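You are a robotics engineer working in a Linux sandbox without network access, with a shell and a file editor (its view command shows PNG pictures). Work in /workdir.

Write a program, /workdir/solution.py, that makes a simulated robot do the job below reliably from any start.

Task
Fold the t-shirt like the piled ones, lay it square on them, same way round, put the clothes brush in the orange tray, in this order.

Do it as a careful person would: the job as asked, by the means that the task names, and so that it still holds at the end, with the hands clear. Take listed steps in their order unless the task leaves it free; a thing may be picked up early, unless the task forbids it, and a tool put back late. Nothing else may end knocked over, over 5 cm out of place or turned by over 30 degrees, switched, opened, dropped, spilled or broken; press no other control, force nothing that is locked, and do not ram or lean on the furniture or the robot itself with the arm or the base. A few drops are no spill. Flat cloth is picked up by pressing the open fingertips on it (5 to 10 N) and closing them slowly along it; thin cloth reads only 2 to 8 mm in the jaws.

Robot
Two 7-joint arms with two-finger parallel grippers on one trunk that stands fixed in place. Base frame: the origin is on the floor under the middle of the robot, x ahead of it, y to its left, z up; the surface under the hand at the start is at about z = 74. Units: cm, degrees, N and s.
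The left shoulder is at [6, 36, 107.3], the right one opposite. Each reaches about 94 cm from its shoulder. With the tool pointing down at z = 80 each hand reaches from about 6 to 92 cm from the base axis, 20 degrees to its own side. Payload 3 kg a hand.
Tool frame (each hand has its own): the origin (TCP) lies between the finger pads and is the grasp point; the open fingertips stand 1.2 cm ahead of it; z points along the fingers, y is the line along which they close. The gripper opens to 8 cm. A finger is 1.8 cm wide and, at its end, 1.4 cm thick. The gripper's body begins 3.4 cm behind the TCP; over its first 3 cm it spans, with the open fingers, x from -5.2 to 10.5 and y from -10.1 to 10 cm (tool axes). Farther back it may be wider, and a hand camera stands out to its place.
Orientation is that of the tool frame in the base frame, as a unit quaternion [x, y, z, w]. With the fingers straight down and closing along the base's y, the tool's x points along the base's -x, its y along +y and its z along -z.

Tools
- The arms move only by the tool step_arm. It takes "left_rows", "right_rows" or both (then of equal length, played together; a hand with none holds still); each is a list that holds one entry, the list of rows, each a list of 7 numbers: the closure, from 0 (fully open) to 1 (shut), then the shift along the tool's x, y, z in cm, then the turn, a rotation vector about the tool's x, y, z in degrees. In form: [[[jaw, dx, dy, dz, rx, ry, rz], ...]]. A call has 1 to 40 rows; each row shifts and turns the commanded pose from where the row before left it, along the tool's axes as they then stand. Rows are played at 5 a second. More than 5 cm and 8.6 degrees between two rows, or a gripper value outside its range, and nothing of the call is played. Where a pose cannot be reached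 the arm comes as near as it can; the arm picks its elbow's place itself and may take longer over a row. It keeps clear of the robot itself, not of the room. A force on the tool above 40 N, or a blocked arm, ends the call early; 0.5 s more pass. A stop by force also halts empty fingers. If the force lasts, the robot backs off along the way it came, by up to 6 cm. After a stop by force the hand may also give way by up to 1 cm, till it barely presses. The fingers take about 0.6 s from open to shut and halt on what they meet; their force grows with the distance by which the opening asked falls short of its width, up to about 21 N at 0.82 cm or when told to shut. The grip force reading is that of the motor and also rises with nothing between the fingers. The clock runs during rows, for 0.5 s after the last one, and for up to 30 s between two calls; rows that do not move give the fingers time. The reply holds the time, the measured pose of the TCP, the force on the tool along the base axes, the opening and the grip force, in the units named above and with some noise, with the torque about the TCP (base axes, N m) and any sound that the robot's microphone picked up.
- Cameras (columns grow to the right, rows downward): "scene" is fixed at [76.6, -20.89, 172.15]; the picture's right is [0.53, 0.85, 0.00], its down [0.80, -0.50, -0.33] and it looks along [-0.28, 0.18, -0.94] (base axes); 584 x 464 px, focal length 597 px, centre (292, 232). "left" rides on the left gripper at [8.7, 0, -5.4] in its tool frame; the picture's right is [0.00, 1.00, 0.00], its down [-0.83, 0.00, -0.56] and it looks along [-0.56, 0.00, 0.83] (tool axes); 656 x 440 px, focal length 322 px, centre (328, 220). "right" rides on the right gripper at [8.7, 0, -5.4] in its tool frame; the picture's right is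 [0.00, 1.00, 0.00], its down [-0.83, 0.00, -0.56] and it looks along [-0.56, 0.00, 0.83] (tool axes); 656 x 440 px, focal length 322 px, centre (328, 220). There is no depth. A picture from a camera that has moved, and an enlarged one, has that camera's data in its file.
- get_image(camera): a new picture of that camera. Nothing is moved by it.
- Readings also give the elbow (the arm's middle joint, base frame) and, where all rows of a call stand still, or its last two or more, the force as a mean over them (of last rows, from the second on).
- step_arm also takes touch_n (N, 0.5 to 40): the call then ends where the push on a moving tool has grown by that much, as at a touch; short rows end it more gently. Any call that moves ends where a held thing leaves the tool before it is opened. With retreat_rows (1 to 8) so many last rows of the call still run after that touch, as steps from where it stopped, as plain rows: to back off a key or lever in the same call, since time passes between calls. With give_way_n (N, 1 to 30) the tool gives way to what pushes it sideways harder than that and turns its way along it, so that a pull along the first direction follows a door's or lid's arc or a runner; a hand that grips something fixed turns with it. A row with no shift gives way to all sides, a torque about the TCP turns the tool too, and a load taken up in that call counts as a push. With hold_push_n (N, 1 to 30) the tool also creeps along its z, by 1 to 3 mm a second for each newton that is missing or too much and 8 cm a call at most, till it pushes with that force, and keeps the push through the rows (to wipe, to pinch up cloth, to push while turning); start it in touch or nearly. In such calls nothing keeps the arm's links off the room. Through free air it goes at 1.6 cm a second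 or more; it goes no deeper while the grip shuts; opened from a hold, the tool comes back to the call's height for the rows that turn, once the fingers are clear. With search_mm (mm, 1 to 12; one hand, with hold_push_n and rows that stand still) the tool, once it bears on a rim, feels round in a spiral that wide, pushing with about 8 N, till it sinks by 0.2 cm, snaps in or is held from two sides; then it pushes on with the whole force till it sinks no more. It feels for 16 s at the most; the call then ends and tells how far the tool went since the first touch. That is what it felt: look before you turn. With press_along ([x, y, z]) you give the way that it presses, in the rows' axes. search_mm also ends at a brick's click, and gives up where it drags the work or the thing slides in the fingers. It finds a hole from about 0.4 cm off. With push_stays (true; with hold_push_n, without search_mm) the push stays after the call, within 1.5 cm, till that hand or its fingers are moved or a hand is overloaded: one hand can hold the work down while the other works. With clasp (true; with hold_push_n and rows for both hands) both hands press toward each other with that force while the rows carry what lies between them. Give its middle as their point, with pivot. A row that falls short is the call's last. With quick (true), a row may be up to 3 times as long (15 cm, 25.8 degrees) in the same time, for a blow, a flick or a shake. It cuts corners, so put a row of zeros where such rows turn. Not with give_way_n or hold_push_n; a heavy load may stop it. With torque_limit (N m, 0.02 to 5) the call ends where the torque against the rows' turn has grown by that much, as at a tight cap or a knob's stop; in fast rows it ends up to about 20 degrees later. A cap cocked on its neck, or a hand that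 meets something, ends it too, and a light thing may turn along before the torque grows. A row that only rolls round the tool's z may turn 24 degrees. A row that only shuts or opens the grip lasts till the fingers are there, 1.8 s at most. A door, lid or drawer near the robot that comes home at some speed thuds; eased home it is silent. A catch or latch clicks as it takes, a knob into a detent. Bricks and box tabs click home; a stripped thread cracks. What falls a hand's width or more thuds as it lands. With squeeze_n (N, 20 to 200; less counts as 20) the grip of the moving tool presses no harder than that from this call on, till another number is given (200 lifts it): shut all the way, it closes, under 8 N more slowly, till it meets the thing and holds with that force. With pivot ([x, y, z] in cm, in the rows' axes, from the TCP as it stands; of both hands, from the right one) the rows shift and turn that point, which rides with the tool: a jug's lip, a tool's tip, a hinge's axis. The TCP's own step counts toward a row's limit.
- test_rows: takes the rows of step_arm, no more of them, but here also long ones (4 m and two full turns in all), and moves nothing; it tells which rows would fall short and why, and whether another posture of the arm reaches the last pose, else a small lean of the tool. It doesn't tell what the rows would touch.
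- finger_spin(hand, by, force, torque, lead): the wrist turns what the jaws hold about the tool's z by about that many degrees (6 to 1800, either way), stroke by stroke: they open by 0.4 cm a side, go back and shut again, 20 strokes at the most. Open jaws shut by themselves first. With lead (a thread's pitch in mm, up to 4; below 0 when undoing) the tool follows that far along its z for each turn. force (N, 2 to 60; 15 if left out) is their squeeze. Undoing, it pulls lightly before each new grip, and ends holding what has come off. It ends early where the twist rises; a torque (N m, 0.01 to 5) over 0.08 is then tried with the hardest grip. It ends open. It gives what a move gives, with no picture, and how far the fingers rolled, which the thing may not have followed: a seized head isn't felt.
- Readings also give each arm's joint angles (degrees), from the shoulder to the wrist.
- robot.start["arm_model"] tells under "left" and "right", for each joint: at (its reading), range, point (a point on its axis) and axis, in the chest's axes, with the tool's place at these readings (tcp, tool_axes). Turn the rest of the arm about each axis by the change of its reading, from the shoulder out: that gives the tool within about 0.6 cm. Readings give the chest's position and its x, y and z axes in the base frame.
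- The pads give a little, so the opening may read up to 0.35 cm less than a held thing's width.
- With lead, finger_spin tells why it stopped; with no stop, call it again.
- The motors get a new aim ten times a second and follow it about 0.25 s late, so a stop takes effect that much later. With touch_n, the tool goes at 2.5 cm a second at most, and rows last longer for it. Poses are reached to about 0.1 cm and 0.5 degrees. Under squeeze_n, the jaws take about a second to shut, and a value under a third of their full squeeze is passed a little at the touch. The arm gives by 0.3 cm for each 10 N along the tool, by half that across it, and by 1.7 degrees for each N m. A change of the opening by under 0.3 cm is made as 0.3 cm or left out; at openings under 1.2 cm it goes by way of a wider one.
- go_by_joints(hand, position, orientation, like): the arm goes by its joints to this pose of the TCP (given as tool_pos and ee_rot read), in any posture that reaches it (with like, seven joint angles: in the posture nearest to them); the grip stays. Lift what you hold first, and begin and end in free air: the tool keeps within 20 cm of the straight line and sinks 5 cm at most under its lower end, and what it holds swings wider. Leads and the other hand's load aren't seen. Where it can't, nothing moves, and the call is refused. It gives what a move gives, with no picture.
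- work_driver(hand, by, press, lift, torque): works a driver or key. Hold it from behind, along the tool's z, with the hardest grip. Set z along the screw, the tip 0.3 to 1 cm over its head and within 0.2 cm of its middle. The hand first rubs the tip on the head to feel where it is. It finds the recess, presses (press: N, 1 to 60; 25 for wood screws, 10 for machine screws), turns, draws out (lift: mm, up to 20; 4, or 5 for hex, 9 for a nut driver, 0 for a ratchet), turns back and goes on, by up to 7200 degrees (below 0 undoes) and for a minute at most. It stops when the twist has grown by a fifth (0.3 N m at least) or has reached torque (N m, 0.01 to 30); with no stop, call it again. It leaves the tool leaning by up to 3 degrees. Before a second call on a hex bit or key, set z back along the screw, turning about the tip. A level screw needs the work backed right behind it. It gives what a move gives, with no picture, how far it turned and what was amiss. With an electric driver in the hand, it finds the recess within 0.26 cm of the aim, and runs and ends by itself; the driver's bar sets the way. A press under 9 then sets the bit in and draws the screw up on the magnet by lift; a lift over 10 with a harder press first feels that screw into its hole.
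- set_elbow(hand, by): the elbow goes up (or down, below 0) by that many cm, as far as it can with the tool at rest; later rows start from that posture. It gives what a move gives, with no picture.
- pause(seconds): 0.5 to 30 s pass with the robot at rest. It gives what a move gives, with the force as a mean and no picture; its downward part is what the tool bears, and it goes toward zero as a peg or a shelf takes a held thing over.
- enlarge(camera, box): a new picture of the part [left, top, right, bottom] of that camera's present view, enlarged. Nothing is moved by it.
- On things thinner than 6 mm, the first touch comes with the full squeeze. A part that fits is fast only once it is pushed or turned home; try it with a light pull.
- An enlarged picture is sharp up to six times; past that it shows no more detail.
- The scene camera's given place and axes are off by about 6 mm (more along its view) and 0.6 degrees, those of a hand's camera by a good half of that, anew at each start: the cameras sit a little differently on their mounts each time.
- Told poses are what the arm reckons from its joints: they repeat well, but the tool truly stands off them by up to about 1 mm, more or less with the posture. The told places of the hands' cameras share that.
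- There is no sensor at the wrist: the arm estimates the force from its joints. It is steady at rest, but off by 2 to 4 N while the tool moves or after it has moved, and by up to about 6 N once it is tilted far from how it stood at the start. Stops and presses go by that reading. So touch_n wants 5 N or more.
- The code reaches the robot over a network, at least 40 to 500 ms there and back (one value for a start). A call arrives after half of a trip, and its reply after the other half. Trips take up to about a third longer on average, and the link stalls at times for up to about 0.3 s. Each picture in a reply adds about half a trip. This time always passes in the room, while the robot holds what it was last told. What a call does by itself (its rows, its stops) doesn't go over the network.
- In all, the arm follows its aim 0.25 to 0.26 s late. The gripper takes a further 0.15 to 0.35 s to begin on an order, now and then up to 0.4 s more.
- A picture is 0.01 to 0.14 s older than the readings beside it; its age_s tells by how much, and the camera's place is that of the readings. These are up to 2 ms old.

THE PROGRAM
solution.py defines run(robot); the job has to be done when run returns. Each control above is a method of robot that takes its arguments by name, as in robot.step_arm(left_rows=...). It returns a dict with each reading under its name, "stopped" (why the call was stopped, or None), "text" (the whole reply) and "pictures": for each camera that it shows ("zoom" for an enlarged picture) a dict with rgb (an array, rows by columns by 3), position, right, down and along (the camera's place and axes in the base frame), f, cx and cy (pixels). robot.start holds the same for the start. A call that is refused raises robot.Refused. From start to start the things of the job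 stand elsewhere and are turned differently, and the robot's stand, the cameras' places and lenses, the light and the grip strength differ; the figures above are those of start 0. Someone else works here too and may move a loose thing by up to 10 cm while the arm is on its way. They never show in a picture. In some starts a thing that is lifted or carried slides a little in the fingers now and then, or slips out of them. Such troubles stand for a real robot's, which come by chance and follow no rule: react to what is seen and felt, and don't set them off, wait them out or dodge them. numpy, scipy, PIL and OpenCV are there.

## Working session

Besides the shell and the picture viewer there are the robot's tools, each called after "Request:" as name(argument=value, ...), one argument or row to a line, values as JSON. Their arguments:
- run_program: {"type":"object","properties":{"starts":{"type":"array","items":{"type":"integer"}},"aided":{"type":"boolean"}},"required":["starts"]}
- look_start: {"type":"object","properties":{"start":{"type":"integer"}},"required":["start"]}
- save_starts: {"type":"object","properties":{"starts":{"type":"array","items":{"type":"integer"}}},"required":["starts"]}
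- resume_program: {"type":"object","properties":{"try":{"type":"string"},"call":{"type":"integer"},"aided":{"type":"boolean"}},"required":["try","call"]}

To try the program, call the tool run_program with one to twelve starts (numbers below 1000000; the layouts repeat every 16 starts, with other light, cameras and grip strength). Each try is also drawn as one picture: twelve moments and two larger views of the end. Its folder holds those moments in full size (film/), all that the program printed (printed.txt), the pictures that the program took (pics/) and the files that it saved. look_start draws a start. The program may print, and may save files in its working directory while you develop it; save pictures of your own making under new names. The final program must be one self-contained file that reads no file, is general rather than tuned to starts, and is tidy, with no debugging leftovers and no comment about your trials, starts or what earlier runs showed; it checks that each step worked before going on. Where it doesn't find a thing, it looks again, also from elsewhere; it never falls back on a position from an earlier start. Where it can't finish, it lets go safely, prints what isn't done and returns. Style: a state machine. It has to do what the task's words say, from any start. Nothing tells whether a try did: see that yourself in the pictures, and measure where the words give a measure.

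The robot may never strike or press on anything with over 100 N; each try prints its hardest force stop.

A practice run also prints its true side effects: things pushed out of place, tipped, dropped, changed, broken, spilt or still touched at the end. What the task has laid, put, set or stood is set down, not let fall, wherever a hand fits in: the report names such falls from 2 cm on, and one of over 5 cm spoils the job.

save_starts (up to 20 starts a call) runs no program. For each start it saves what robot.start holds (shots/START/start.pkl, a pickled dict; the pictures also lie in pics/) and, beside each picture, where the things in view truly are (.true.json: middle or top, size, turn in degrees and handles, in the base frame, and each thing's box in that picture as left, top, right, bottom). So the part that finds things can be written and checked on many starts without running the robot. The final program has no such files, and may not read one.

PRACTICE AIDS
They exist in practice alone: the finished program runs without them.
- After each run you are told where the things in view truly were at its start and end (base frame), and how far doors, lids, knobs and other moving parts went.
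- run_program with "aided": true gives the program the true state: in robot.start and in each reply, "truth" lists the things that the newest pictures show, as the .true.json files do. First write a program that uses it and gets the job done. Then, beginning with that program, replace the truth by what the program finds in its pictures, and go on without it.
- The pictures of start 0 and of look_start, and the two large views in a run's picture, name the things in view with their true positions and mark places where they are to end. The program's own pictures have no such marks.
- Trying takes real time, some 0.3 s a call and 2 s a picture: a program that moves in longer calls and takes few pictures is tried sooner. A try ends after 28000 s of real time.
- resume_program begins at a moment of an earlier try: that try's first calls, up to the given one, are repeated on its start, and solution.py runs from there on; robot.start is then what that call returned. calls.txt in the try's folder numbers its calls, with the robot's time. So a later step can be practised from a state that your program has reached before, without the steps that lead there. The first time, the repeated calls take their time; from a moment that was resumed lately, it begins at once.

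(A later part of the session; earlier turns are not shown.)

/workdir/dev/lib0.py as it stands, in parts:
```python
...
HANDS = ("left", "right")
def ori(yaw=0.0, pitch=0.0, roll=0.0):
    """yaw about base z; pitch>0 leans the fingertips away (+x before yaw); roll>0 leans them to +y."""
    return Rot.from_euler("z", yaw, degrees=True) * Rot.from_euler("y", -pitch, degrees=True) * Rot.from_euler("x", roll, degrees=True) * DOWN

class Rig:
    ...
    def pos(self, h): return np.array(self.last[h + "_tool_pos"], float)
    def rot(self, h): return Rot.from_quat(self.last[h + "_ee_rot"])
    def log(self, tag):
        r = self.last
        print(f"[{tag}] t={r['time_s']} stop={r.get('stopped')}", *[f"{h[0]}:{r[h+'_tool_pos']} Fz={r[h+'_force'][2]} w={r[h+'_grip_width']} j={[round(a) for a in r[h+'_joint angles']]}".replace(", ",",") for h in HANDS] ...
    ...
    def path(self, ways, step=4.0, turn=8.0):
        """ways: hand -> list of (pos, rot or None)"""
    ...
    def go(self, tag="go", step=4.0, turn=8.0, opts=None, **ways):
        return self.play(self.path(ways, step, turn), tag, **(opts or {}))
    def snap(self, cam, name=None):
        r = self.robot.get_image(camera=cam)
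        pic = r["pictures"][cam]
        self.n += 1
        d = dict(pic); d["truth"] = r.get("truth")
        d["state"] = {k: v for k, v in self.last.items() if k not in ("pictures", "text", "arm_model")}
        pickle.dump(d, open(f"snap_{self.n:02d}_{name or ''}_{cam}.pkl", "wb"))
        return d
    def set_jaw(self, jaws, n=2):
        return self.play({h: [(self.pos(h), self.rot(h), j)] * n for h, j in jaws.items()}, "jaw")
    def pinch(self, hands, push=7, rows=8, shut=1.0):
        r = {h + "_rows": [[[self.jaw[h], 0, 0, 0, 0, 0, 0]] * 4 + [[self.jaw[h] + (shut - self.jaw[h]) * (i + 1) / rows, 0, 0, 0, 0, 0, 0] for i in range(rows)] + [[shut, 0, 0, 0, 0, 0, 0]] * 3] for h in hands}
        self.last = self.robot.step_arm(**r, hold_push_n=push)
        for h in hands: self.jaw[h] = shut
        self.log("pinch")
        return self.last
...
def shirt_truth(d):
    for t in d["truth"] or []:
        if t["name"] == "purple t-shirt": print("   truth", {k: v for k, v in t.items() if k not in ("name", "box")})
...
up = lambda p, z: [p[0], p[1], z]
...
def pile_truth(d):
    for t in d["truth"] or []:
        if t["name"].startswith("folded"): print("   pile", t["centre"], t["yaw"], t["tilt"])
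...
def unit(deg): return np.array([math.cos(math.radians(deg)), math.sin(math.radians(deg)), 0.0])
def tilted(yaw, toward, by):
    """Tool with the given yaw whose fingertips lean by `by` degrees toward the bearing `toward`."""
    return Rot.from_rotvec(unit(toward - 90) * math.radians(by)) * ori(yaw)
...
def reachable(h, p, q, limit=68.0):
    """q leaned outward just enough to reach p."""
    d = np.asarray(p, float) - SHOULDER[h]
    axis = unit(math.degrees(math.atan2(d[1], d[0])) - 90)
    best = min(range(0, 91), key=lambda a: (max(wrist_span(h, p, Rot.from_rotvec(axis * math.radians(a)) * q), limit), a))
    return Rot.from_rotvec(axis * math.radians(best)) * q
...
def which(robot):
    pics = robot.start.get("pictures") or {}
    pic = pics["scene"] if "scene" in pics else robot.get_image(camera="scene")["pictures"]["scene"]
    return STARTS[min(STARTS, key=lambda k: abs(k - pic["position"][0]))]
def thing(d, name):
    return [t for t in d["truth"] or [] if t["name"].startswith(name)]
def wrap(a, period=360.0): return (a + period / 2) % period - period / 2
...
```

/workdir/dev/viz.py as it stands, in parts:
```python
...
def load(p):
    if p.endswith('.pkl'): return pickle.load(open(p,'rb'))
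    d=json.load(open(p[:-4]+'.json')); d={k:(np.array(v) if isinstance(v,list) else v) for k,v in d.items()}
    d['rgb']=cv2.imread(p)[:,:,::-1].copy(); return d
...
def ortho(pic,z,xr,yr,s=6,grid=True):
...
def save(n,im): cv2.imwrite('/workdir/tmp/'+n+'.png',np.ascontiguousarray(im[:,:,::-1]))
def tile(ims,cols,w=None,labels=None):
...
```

View /workdir/tmp/a.png

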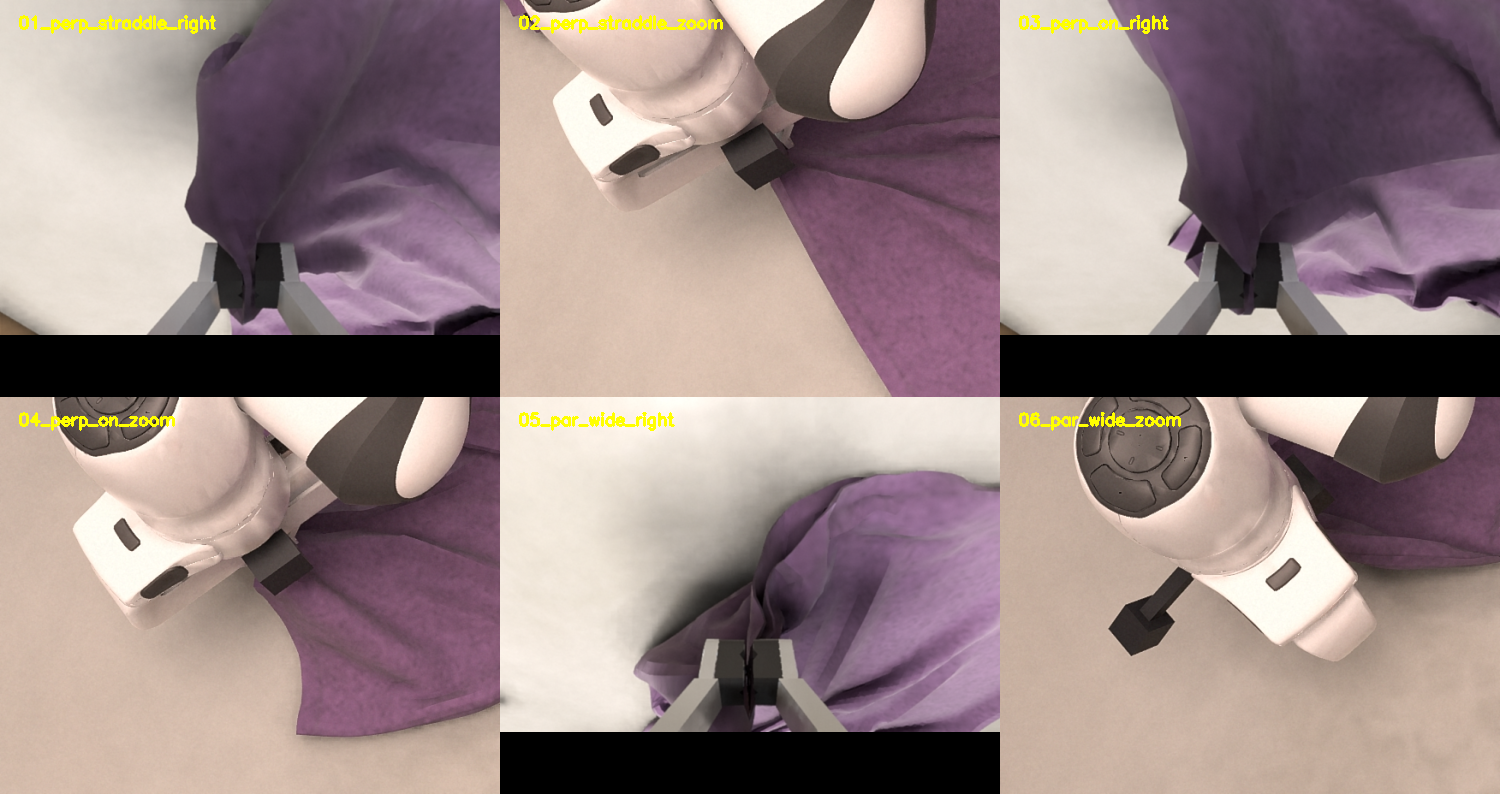

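```bash
cd /workdir/dev; cat >> lib0.py <<'EOF'
import builtins
def say(*a): builtins.print(*a, flush=True)
def print(*a, **k):
    with open("log.txt", "a") as f: builtins.print(*a, file=f)
def project(pic, P):
    d = np.asarray(P, float) - pic["position"]
    z = np.maximum(d @ pic["along"], 1e-3)
    return np.stack([pic["cx"] + pic["f"] * (d @ pic["right"]) / z, pic["cy"] + pic["f"] * (d @ pic["down"]) / z], -1)
def purple(pic):
    im = np.log(cv2.GaussianBlur(pic["rgb"].astype(np.float32), (0, 0), 1.0) + 8)
    c = im[..., 0] + im[..., 2] - 2 * im[..., 1]
    bright = im[..., 1] > np.percentile(im[..., 1], 70)
    return c - np.median(c[bright])
def span(pic, origin, direction, z, lo, hi):
    """Ends of the longest stretch of cloth along a line."""
    s = np.arange(lo, hi, 0.1)
    P = np.asarray(origin, float) + s[:, None] * direction; P[:, 2] = z
    uv = (project(pic, P) - 0.5).astype(np.float32)
    on = cv2.remap(purple(pic), uv[:, :1], uv[:, 1:], cv2.INTER_LINEAR).ravel() > 0.28
    on = cv2.morphologyEx(on.astype(np.uint8)[:, None], cv2.MORPH_CLOSE, np.ones((31, 1), np.uint8)).ravel()
    e = np.flatnonzero(np.diff(np.r_[0, on, 0])).reshape(-1, 2)
    i, j = max(e, key=lambda r: r[1] - r[0])
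    return s[i], s[j - 1]
def slide(g, C0, t0, C1, t1, side, tilt, z):
    """Push the pile from (C0, t0) to (C1, t1); side -1 works on its right side, +1 on its left."""
    C0, C1 = np.array([*C0[:2], 0.0]), np.array([*C1[:2], 0.0])
    dist = np.linalg.norm(C1 - C0); f = (C1 - C0) / dist
    def pose(k, gap=0.0, dz=0.0):
        t = t0 + (t1 - t0) * k; a, m = unit(t), unit(t + 90)
        d = np.clip(400 * math.radians(t1 - t0) / dist, -6, 6)
        s = (-side * d - 14.3 * (f @ a)) / abs(f @ m)
        if k == 0: pose.s = s
        p = C0 + (C1 - C0) * k + side * (14.3 + 0.9 * math.cos(math.radians(tilt)) + 1.2 * math.sin(math.radians(tilt)) + gap) * m + pose.s * a
        p[2] = z + dz
        return p, reachable("right", p, tilted(t + 90, t - 90 * side, tilt))
    g.jaw["right"] = 0.0
    g.go(step=5, turn=8.5, right=[pose(0, 3, 12), pose(0, 3)])
    g.go(step=2.5, right=[pose(0), pose(0.25), pose(0.5), pose(0.75), pose(1)])
    g.go(step=4, right=[pose(1, 2.5), pose(1, 3, 12)])
def straddle(g, goals, push=7, rows=6):
    """goals: hand -> inward shift (base vector) made while closing."""
    r = {}
    for h, v in goals.items():
        d = g.rot(h).inv().apply(np.asarray(v, float)) / rows; d[2] = 0
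        r[h + "_rows"] = [[[g.jaw[h], 0, 0, 0, 0, 0, 0]] + [[g.jaw[h] + (1 - g.jaw[h]) * (i + 1) / rows, *map(float, d), 0, 0, 0] for i in range(rows)] + [[1, 0, 0, 0, 0, 0, 0]]]
    g.last = g.robot.step_arm(**r, hold_push_n=push)
    for h in goals: g.jaw[h] = 1.0
    g.log("straddle")
EOF
cat > e25.py <<'EOF'
def run(robot):
    g = Rig(robot)
    s = which(robot)
    lat, turn, inset = {9: (19.5, 0, 3.1), 25: (19, 90, 2.4), 41: (17, 90, 2.4), 57: (17, 0, 3.1), 73: (14.3, 90, 2.4), 89: (22, 115, 2.0)}[s]
    ctilt, cshift, fopen, finset = {9: (5, 2.0, 6, 2.2), 25: (5, 0.0, 8, 3.0), 41: (8, 2.0, 6, 2.2), 57: (2, 2.0, 8, 3.0), 73: (5, 3.0, 6, 2.2), 89: (10, 3.0, 8, 3.0)}[s]
    g.go(step=5, turn=8.5, left=[([55, 25, 92], ori(-15))], right=[([45, -42, 100], ori(60 if turn == 0 else 0))])
    b = thing(g.snap("left"), "clothes brush")[0]
    B = np.array(b["centre"]); q = ori(wrap(b["yaw"], 180))
    g.go(step=5, turn=8.5, left=[(up(B, 86), q), (up(B, 76.2), q)])
    g.set_jaw({"left": 1.0}, 1)
    g.go(step=5, turn=8.5, left=[(up(B, 84), q), ([76, 44, 84], ori(90)), ([76, 44, 76.3], None)])
    g.set_jaw({"left": 0.0}, 1)
    g.go(step=5, turn=8.5, left=[([76, 44, 86], None), ([50, 10, 95], ori(-60 if turn == 0 else 0))])
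    O, ax = np.array([32.9, -25.25, 0]), 4.4
    def seam(l): return (l - 8) * 0.44 if l <= 21 else 5.7 + (l - 21) * 0.76
    dg = seam(lat) + inset
    L, R = O + dg * unit(ax) + lat * unit(ax + 90), O + dg * unit(ax) - lat * unit(ax + 90)
    yl, yr = (-90, 90) if turn == 0 else (90 - turn, turn - 90)
    g.jaw = {"left": 0.4, "right": 0.4}
    g.go(step=5, turn=8.5, left=[(up(L, 86), ori(yl + ax)), (up(L, 75.6), None)], right=[(up(R, 86), ori(yr + ax, 0, 0)), (up(R, 75.6), None)])
    g.pinch(HANDS)
    w = [g.last[h + "_grip_width"] for h in HANDS]; say("shoulders", w)
    if min(w) < 0.15: return
    if turn != 0: yl = yr = 0
    def pair(pts):
        return dict(left=[([x, y + lat - 0.3, z], reachable("left", [x, y + lat, z], ori(yl))) for x, y, z in pts],
                    right=[([x, y - lat + 0.3, z], reachable("right", [x, y - lat, z], ori(yr))) for x, y, z in pts])
    x0, yc = 32.0, 11.3
    xh, xf, zt = x0 + 4.8, x0 + 36.3, 74 + 68.3 - dg + 0.5
    g.go(step=4, **pair([(42, -24, 90), (46, -15, 115), (46, -3, 135), (42, yc, zt + 4), (xh - 3, yc, zt + 4)]))
    robot.pause(seconds=0.6)
    zr = 74 + 36.3 - dg + 2.5
    g.go(step=3, **pair([(xh - 1, yc, zt), (xh + 8, yc, zt - 7), (xf + 2, yc, zr), (xf, yc, zr - 3), (xf - 9, yc, zr - 10), (x0 + dg + 4, yc, 81), (x0 + dg, yc, 77)]))
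    g.set_jaw({"left": 0.5, "right": 0.5}, 1)
    g.go(step=5, turn=8.5, left=[(up(g.pos("left"), 86), None), ([50, 2, 118], ori(0, -15))], right=[(up(g.pos("right"), 86), None), ([46, -72, 118], ori(0, -15))])
    d = g.snap("left", "half"); shirt_truth(d)
    p = thing(g.snap("right"), "folded")[0]
    C0, t0 = np.array(p["centre"]), wrap(p["yaw"] + 90, 180)
    slide(g, C0, t0, [55, -32], 0, -1, 0, 76.7)
    g.go(step=5, turn=8.5, right=[([46, -34, 118], ori(0, -15))])
    d2 = g.snap("right", "pile"); pile_truth(d2)
    p = thing(d2, "folded")[0]
    C, t = np.array([*p["centre"][:2], 0]), wrap(p["yaw"] + 90, 180)
    say("pile", C, t)
    d = g.snap("left", "half2")
    yA = yc - 14.3
    xs = span(d, [0, yA, 0], unit(0), 74.5, 22, 85)[0]; xe = span(d, [0, yA, 0], unit(0), 75.2, 22, 85)[1]
    say("line A", xs, xe)
    R, L = np.array([xs + 3.3, yA, 0]), np.array([xe - finset, yA, 0])
    g.jaw = {"left": 1 - fopen / 8, "right": 0.0}
    g.go(step=5, turn=8.5, left=[([55, 25, 105], ori(-90)), ([66, 15, 100], ori(-240))], right=[([45, -25, 100], ori(-60))])
    g.go(step=5, turn=8.5, left=[(up(L, 88), tilted(-252, 180, 5)), (up(L, 76.2), None)], right=[(up(R, 88), tilted(-70, 0, ctilt)), (up(R, 76.0), None)])
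    straddle(g, {"left": [0, 0, 0], "right": unit(20) * cshift})
    say("grips", [g.last[h + "_grip_width"] for h in HANDS], g.pos("left"), g.pos("right"))
    g.snap("left", "grip"); g.snap("right", "grip")
    h = np.linalg.norm((g.pos("left") - g.pos("right"))[:2]) / 2 + 0.5
    c0 = (g.pos("left") + g.pos("right")) / 2
    def frame(c, psi, z, tl, tr):
        a = unit(psi); c = np.array([c[0], c[1], z], float)
        L, R = c - h * a, c + h * a
        return (L, reachable("left", L, tilted(psi - 432 + 12 * (psi - 180) / 180, psi - 90, tl))), (R, reachable("right", R, tilted(psi - 250 - 10 * (psi - 180) / 180, psi - 90, tr)))
    def ways(pts):
        ps = [frame(*p) for p in pts]
        return dict(left=[p[0] for p in ps], right=[p[1] for p in ps])
    g.go(step=3.5, **ways([(c0, 180, 80, 0, 0), (c0 + [1, 4, 0], 183, 90, 0, 0), ((53, 5), 195, 102, 0, 0), ((55, 5), 230, 122, 0, 0), ((58, 3), 270, 137, 0, 0)]))
    robot.pause(seconds=0.6)
    shirt_truth(g.snap("left", "hang")); g.snap("right", "hang")
    say("hang", [g.last[h + "_grip_width"] for h in HANDS])
    a, m = unit(t), unit(t + 90)
    mid = C + a * (18.2 - (xs - 2.8) + c0[0] * -1 + 0) * 0
    along = 18.6 - (c0[0] - (xs - 2.8)) - (37.2 - (xe - xs + 2.8)) / 2
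    def over(u, z, psi, tl, tr): return (C + a * along + m * (u - 14.3), psi + t, 80 + z, tl, tr)
    g.go(step=3, **ways([((57, -10), 300, 137, 10, 0), over(24, 55, 335, 30, 0), over(10, 43, 355, 50, 0), over(-3, 33, 360, 50, 10)]))
    shirt_truth(g.snap("right", "rev")); g.snap("scene", "rev")
    g.go(step=2.5, **ways([over(-2, 30, 360, 50, 10), over(8, 23, 360, 45, 20), over(18, 14, 360, 40, 30), over(26, 7, 360, 40, 40), over(29, 3.5, 360, 40, 40)]))
    g.snap("scene", "laid")
    g.set_jaw({"left": 0.6, "right": 0.6}, 1)
    g.go(step=3, left=[(g.pos("left") + m * 4 - a * 1.5 + [0, 0, 3], None), (g.pos("left") + m * 8 + [0, 0, 14], None)], right=[(g.pos("right") + m * 4 + a * 1.5 + [0, 0, 3], None), (g.pos("right") + m * 8 + [0, 0, 14], None)])
    g.go(step=5, turn=8.5, left=[([45, 25, 105], ori(0))], right=[([55, -25, 105], ori(45, -5)), ([46, -32, 120], ori(0, -15))])
    d = g.snap("right", "end"); shirt_truth(d); pile_truth(d); g.snap("scene", "end")
EOF
cat lib0.py e25.py > ../solution.py; python -c "
import sys; sys.path.insert(0,'/workdir')
from solution import *
import viz
d=viz.load('../runs/031_start73/snap_06__left.pkl')
for y in (-6,-3,0,10): say(span(d,[0,y,0],unit(0),74.5,22,85))
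c=purple(d); viz.save('a',np.repeat(np.clip(c*300+60,0,255).astype(np.uint8)[...,None],3,2))
"
```

```text
(np.float64(37.70000000000022), np.float64(69.40000000000067))
(np.float64(37.00000000000021), np.float64(69.30000000000067))
(np.float64(35.50000000000019), np.float64(68.80000000000067))
(np.float64(35.100000000000186), np.float64(48.20000000000037))
```

Request:
run_program(
  starts=[9,25,41,57,73,89],
  aided=true,
)

```text
start 9: the program ran to its end; ended at 110 s after 41 calls; force stops 0; side effects: crew pile was pushed out of place; picture: runs/032_start9/film.png
truly, at the start (base frame, cm): purple t-shirt middle [56.8, -19.4, 75.1], its own corners (two of the hem, then the upper outer ends) [[55.0, -5.6, 77.4], [86.7, -15.1, 74.2], [47.6, 11.1, 74.1], [57.4, -52.8, 74.1]], the middle of its top edge [35.2, -25.2, 74.2], 53% lying open; clothes brush middle [55.2, 24.8, 75.8], turned 75.0 degrees; crew tray top [72.0, 25.0, 74.4], turned -90.0 degrees; orange tray middle [72.0, 25.0, 75.7], turned -90.0 degrees
truly, at the end (base frame, cm): purple t-shirt middle [56.2, -39.2, 80.1], its own corners (two of the hem, then the upper outer ends) [[69.3, -31.1, 80.1], [69.8, -50.9, 74.2], [52.0, -48.8, 74.1], [59.8, -28.9, 80.0]], the middle of its top edge [65.9, -39.0, 81.8], 29% lying open; clothes brush middle [75.9, 44.1, 75.8], turned 89.0 degrees; crew tray top [72.0, 25.0, 74.4], turned -90.0 degrees; orange tray middle [72.0, 25.0, 75.7], turned -90.0 degrees; folded purple t-shirt middle [56.3, -31.8, 78.9], turned -91.0 degrees; folded purple t-shirt middle [56.2, -31.8, 76.9], turned -90.0 degrees
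shoulders [0.42, 0.53]
pile [ 56.3 -31.8   0. ] -1.0
line A 34.400000000000176 63.900000000000595
grips [0.51, 0.9] [61.42 -3.19 75.63] [39.75 -2.4  75.74]
hang [0.4, 0.88]

start 25: the program ran to its end; ended at 108 s after 41 calls; force stops 0; side effects: crew pile was pushed out of place; picture: runs/032_start25/film.png
truly, at the start (base frame, cm): purple t-shirt middle [56.8, -19.4, 75.1], its own corners (two of the hem, then the upper outer ends) [[55.0, -5.6, 77.4], [86.7, -15.1, 74.2], [47.6, 11.1, 74.1], [57.4, -52.8, 74.1]], the middle of its top edge [35.2, -25.2, 74.2], 53% lying open; clothes brush middle [55.2, 24.8, 75.8], turned 75.0 degrees; crew tray top [72.0, 25.0, 74.4], turned -90.0 degrees; orange tray middle [72.0, 25.0, 75.7], turned -90.0 degrees
truly, at the end (base frame, cm): purple t-shirt middle [56.0, -41.0, 80.2], its own corners (two of the hem, then the upper outer ends) [[73.8, -30.7, 80.1], [66.7, -49.1, 74.2], [51.2, -50.4, 74.1], [60.1, -30.2, 80.0]], the middle of its top edge [71.2, -43.8, 81.3], 26% lying open; clothes brush middle [57.7, 34.4, 75.8], turned 75.0 degrees; crew tray top [72.0, 25.0, 74.4], turned -90.0 degrees; orange tray middle [72.0, 25.0, 75.7], turned -90.0 degrees; folded purple t-shirt middle [55.8, -31.8, 78.9], turned -88.0 degrees; folded purple t-shirt middle [55.8, -31.7, 76.9], turned -87.0 degrees
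shoulders [0.34, 0.34]
pile [ 55.8 -31.8   0. ] 2.0
line A 34.60000000000018 66.00000000000063
grips [0.72, 0.68] [62.73 -3.25 75.56] [38.14 -2.95 75.71]
hang [0.49, 0.65]

start 41: the program ran to its end; ended at 105 s after 41 calls; force stops 0; side effects: crew pile was pushed out of place; picture: runs/032_start41/film.png
truly, at the start (base frame, cm): purple t-shirt middle [56.8, -19.4, 75.1], its own corners (two of the hem, then the upper outer ends) [[55.0, -5.6, 77.4], [86.7, -15.1, 74.2], [47.6, 11.1, 74.1], [57.4, -52.8, 74.1]], the middle of its top edge [35.2, -25.2, 74.2], 53% lying open; clothes brush middle [55.2, 24.8, 75.8], turned 75.0 degrees; crew tray top [72.0, 25.0, 74.4], turned -90.0 degrees; orange tray middle [72.0, 25.0, 75.7], turned -90.0 degrees
truly, at the end (base frame, cm): purple t-shirt middle [53.4, -32.5, 79.3], its own corners (two of the hem, then the upper outer ends) [[71.5, -18.8, 79.9], [66.0, -48.0, 74.2], [52.1, -46.0, 78.6], [50.9, -25.6, 80.0]], the middle of its top edge [69.8, -31.0, 80.5], 36% lying open; clothes brush middle [76.0, 44.1, 75.8], turned 90.0 degrees; crew tray top [72.0, 25.0, 74.4], turned -90.0 degrees; orange tray middle [72.0, 25.0, 75.7], turned -90.0 degrees; folded purple t-shirt middle [56.9, -31.9, 78.9], turned -93.0 degrees; folded purple t-shirt middle [56.9, -31.8, 76.9], turned -91.0 degrees
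shoulders [0.36, 0.44]
pile [ 56.9 -32.    0. ] -3.0
line A 33.80000000000017 66.90000000000063
grips [0.68, 0.5] [64.61 -3.06 75.84] [39.12 -2.26 75.63]
hang [0.48, 0.48]

start 57: the program ran to its end; ended at 105 s after 41 calls; force stops 1, the hardest at 40 N; side effects: crew pile was pushed out of place; picture: runs/032_start57/film.png
truly, at the start (base frame, cm): purple t-shirt middle [56.8, -19.4, 75.1], its own corners (two of the hem, then the upper outer ends) [[55.0, -5.6, 77.4], [86.7, -15.1, 74.2], [47.6, 11.1, 74.1], [57.4, -52.8, 74.1]], the middle of its top edge [35.2, -25.2, 74.2], 53% lying open; clothes brush middle [55.2, 24.8, 75.8], turned 75.0 degrees; crew tray top [72.0, 25.0, 74.4], turned -90.0 degrees; orange tray middle [72.0, 25.0, 75.7], turned -90.0 degrees
truly, at the end (base frame, cm): purple t-shirt middle [54.1, -36.2, 79.8], its own corners (two of the hem, then the upper outer ends) [[66.8, -16.7, 75.3], [71.5, -50.6, 74.2], [50.3, -54.6, 74.1], [55.2, -33.0, 80.0]], the middle of its top edge [67.3, -33.1, 82.3], 36% lying open; clothes brush middle [76.0, 44.0, 75.8], turned 90.0 degrees; crew tray top [72.0, 25.0, 74.4], turned -90.0 degrees; orange tray middle [72.0, 25.0, 75.7], turned -90.0 degrees; folded purple t-shirt middle [55.9, -34.6, 78.9], turned -90.0 degrees
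shoulders [0.37, 0.41]
pile [ 55.9 -34.6   0. ] 0.0
line A 34.00000000000017 64.2000000000006
grips [0.39, 0.69] [61.15 -3.2  75.55] [39.21 -2.36 75.8 ]
hang [0.37, 0.69]

start 73: the program ran to its end; ended at 108 s after 41 calls; force stops 0; side effects: crew pile was pushed out of place; picture: runs/032_start73/film.png
truly, at the start (base frame, cm): purple t-shirt middle [56.8, -19.4, 75.1], its own corners (two of the hem, then the upper outer ends) [[55.0, -5.6, 77.4], [86.7, -15.1, 74.2], [47.6, 11.1, 74.1], [57.4, -52.8, 74.1]], the middle of its top edge [35.2, -25.2, 74.2], 53% lying open; clothes brush middle [55.2, 24.8, 75.8], turned 75.0 degrees; crew tray top [72.0, 25.0, 74.4], turned -90.0 degrees; orange tray middle [72.0, 25.0, 75.7], turned -90.0 degrees
truly, at the end (base frame, cm): purple t-shirt middle [53.0, -44.3, 79.9], its own corners (two of the hem, then the upper outer ends) [[65.3, -35.5, 80.0], [68.1, -50.9, 74.1], [51.7, -48.7, 74.1], [47.8, -31.5, 81.1]], the middle of its top edge [69.9, -44.2, 80.7], 23% lying open; clothes brush middle [76.0, 44.0, 75.8], turned 90.0 degrees; crew tray top [72.0, 25.0, 74.4], turned -90.0 degrees; orange tray middle [72.0, 25.0, 75.7], turned -90.0 degrees; folded purple t-shirt middle [56.6, -31.8, 78.9], turned -90.0 degrees; folded purple t-shirt middle [56.6, -31.6, 76.9], turned -88.0 degrees
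shoulders [0.39, 0.31]
pile [ 56.6 -31.8   0. ] 0.0
line A 37.100000000000215 67.20000000000064
grips [0.81, 0.81] [64.73 -3.15 76.05] [43.37 -2.06 76.01]
hang [0.76, 0.73]

start 89: the program ran to its end; ended at 99 s after 41 calls; force stops 1, the hardest at 40 N; side effects: crew pile was pushed out of place; picture: runs/032_start89/film.png
truly, at the start (base frame, cm): purple t-shirt middle [56.8, -19.4, 75.1], its own corners (two of the hem, then the upper outer ends) [[55.0, -5.6, 77.4], [86.7, -15.1, 74.2], [47.6, 11.1, 74.1], [57.4, -52.8, 74.1]], the middle of its top edge [35.2, -25.2, 74.2], 53% lying open; clothes brush middle [55.2, 24.8, 75.8], turned 75.0 degrees; crew tray top [72.0, 25.0, 74.4], turned -90.0 degrees; orange tray middle [72.0, 25.0, 75.7], turned -90.0 degrees
truly, at the end (base frame, cm): purple t-shirt middle [52.6, -33.0, 79.8], its own corners (two of the hem, then the upper outer ends) [[69.7, -19.0, 80.5], [66.4, -48.3, 74.2], [52.3, -46.0, 78.3], [56.7, -30.9, 80.0]], the middle of its top edge [68.7, -30.6, 81.1], 34% lying open; crew tray top [72.0, 25.0, 74.4], turned -90.0 degrees; orange tray middle [72.0, 25.0, 75.7], turned -90.0 degrees; folded purple t-shirt middle [56.0, -31.8, 78.9], turned -91.0 degrees; folded purple t-shirt middle [56.1, -31.7, 76.9], turned -89.0 degrees
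shoulders [0.31, 0.27]
pile [ 56.  -31.9   0. ] -1.0
line A 34.90000000000018 68.20000000000066
grips [0.37, 0.48] [65.08 -3.06 75.7 ] [40.9  -2.06 76.16]
hang [0.37, 0.48]
```

```bash
cd /workdir/dev; cat > cmp.py <<'EOF'
import sys,glob
from viz import *
# cmp.py RUN name[:cam] [z x0 x1 y0 y1 s] ...
run=int(sys.argv[1]); dirs=sorted(glob.glob(f'/workdir/runs/{run:03d}_*'),key=lambda d:int(d.split('start')[-1]))
ims=[];lab=[]
specs=sys.argv[3:]
for sp in specs:
    name,*o=sp.split(',')
    for d in dirs:
        fs=sorted(glob.glob(d+f'/snap_*_{name}.pkl'))
        if not fs: ims.append(np.zeros((10,10,3),np.uint8)); lab.append(''); continue
        p=load(fs[-1])
        if len(o)>1: o=[float(x) for x in o]; im=ortho(p,o[0],o[1:3],o[3:5],o[5])
        else:
            w=int(o[0]) if o else 500; im=cv2.resize(p['rgb'],(w,int(p['rgb'].shape[0]*w/p['rgb'].shape[1])),interpolation=cv2.INTER_AREA)
        ims.append(im); lab.append(d.split('start')[-1]+' '+name)
save('a',tile(ims,int(sys.argv[2]),None,lab))
EOF
python cmp.py 32 3 half_left,75,22,78,-32,56,6; cp ../tmp/a.png ../tmp/b.png; python cmp.py 32 3 end_right,81,28,82,-66,-4,8
```

```text
(no output)
```

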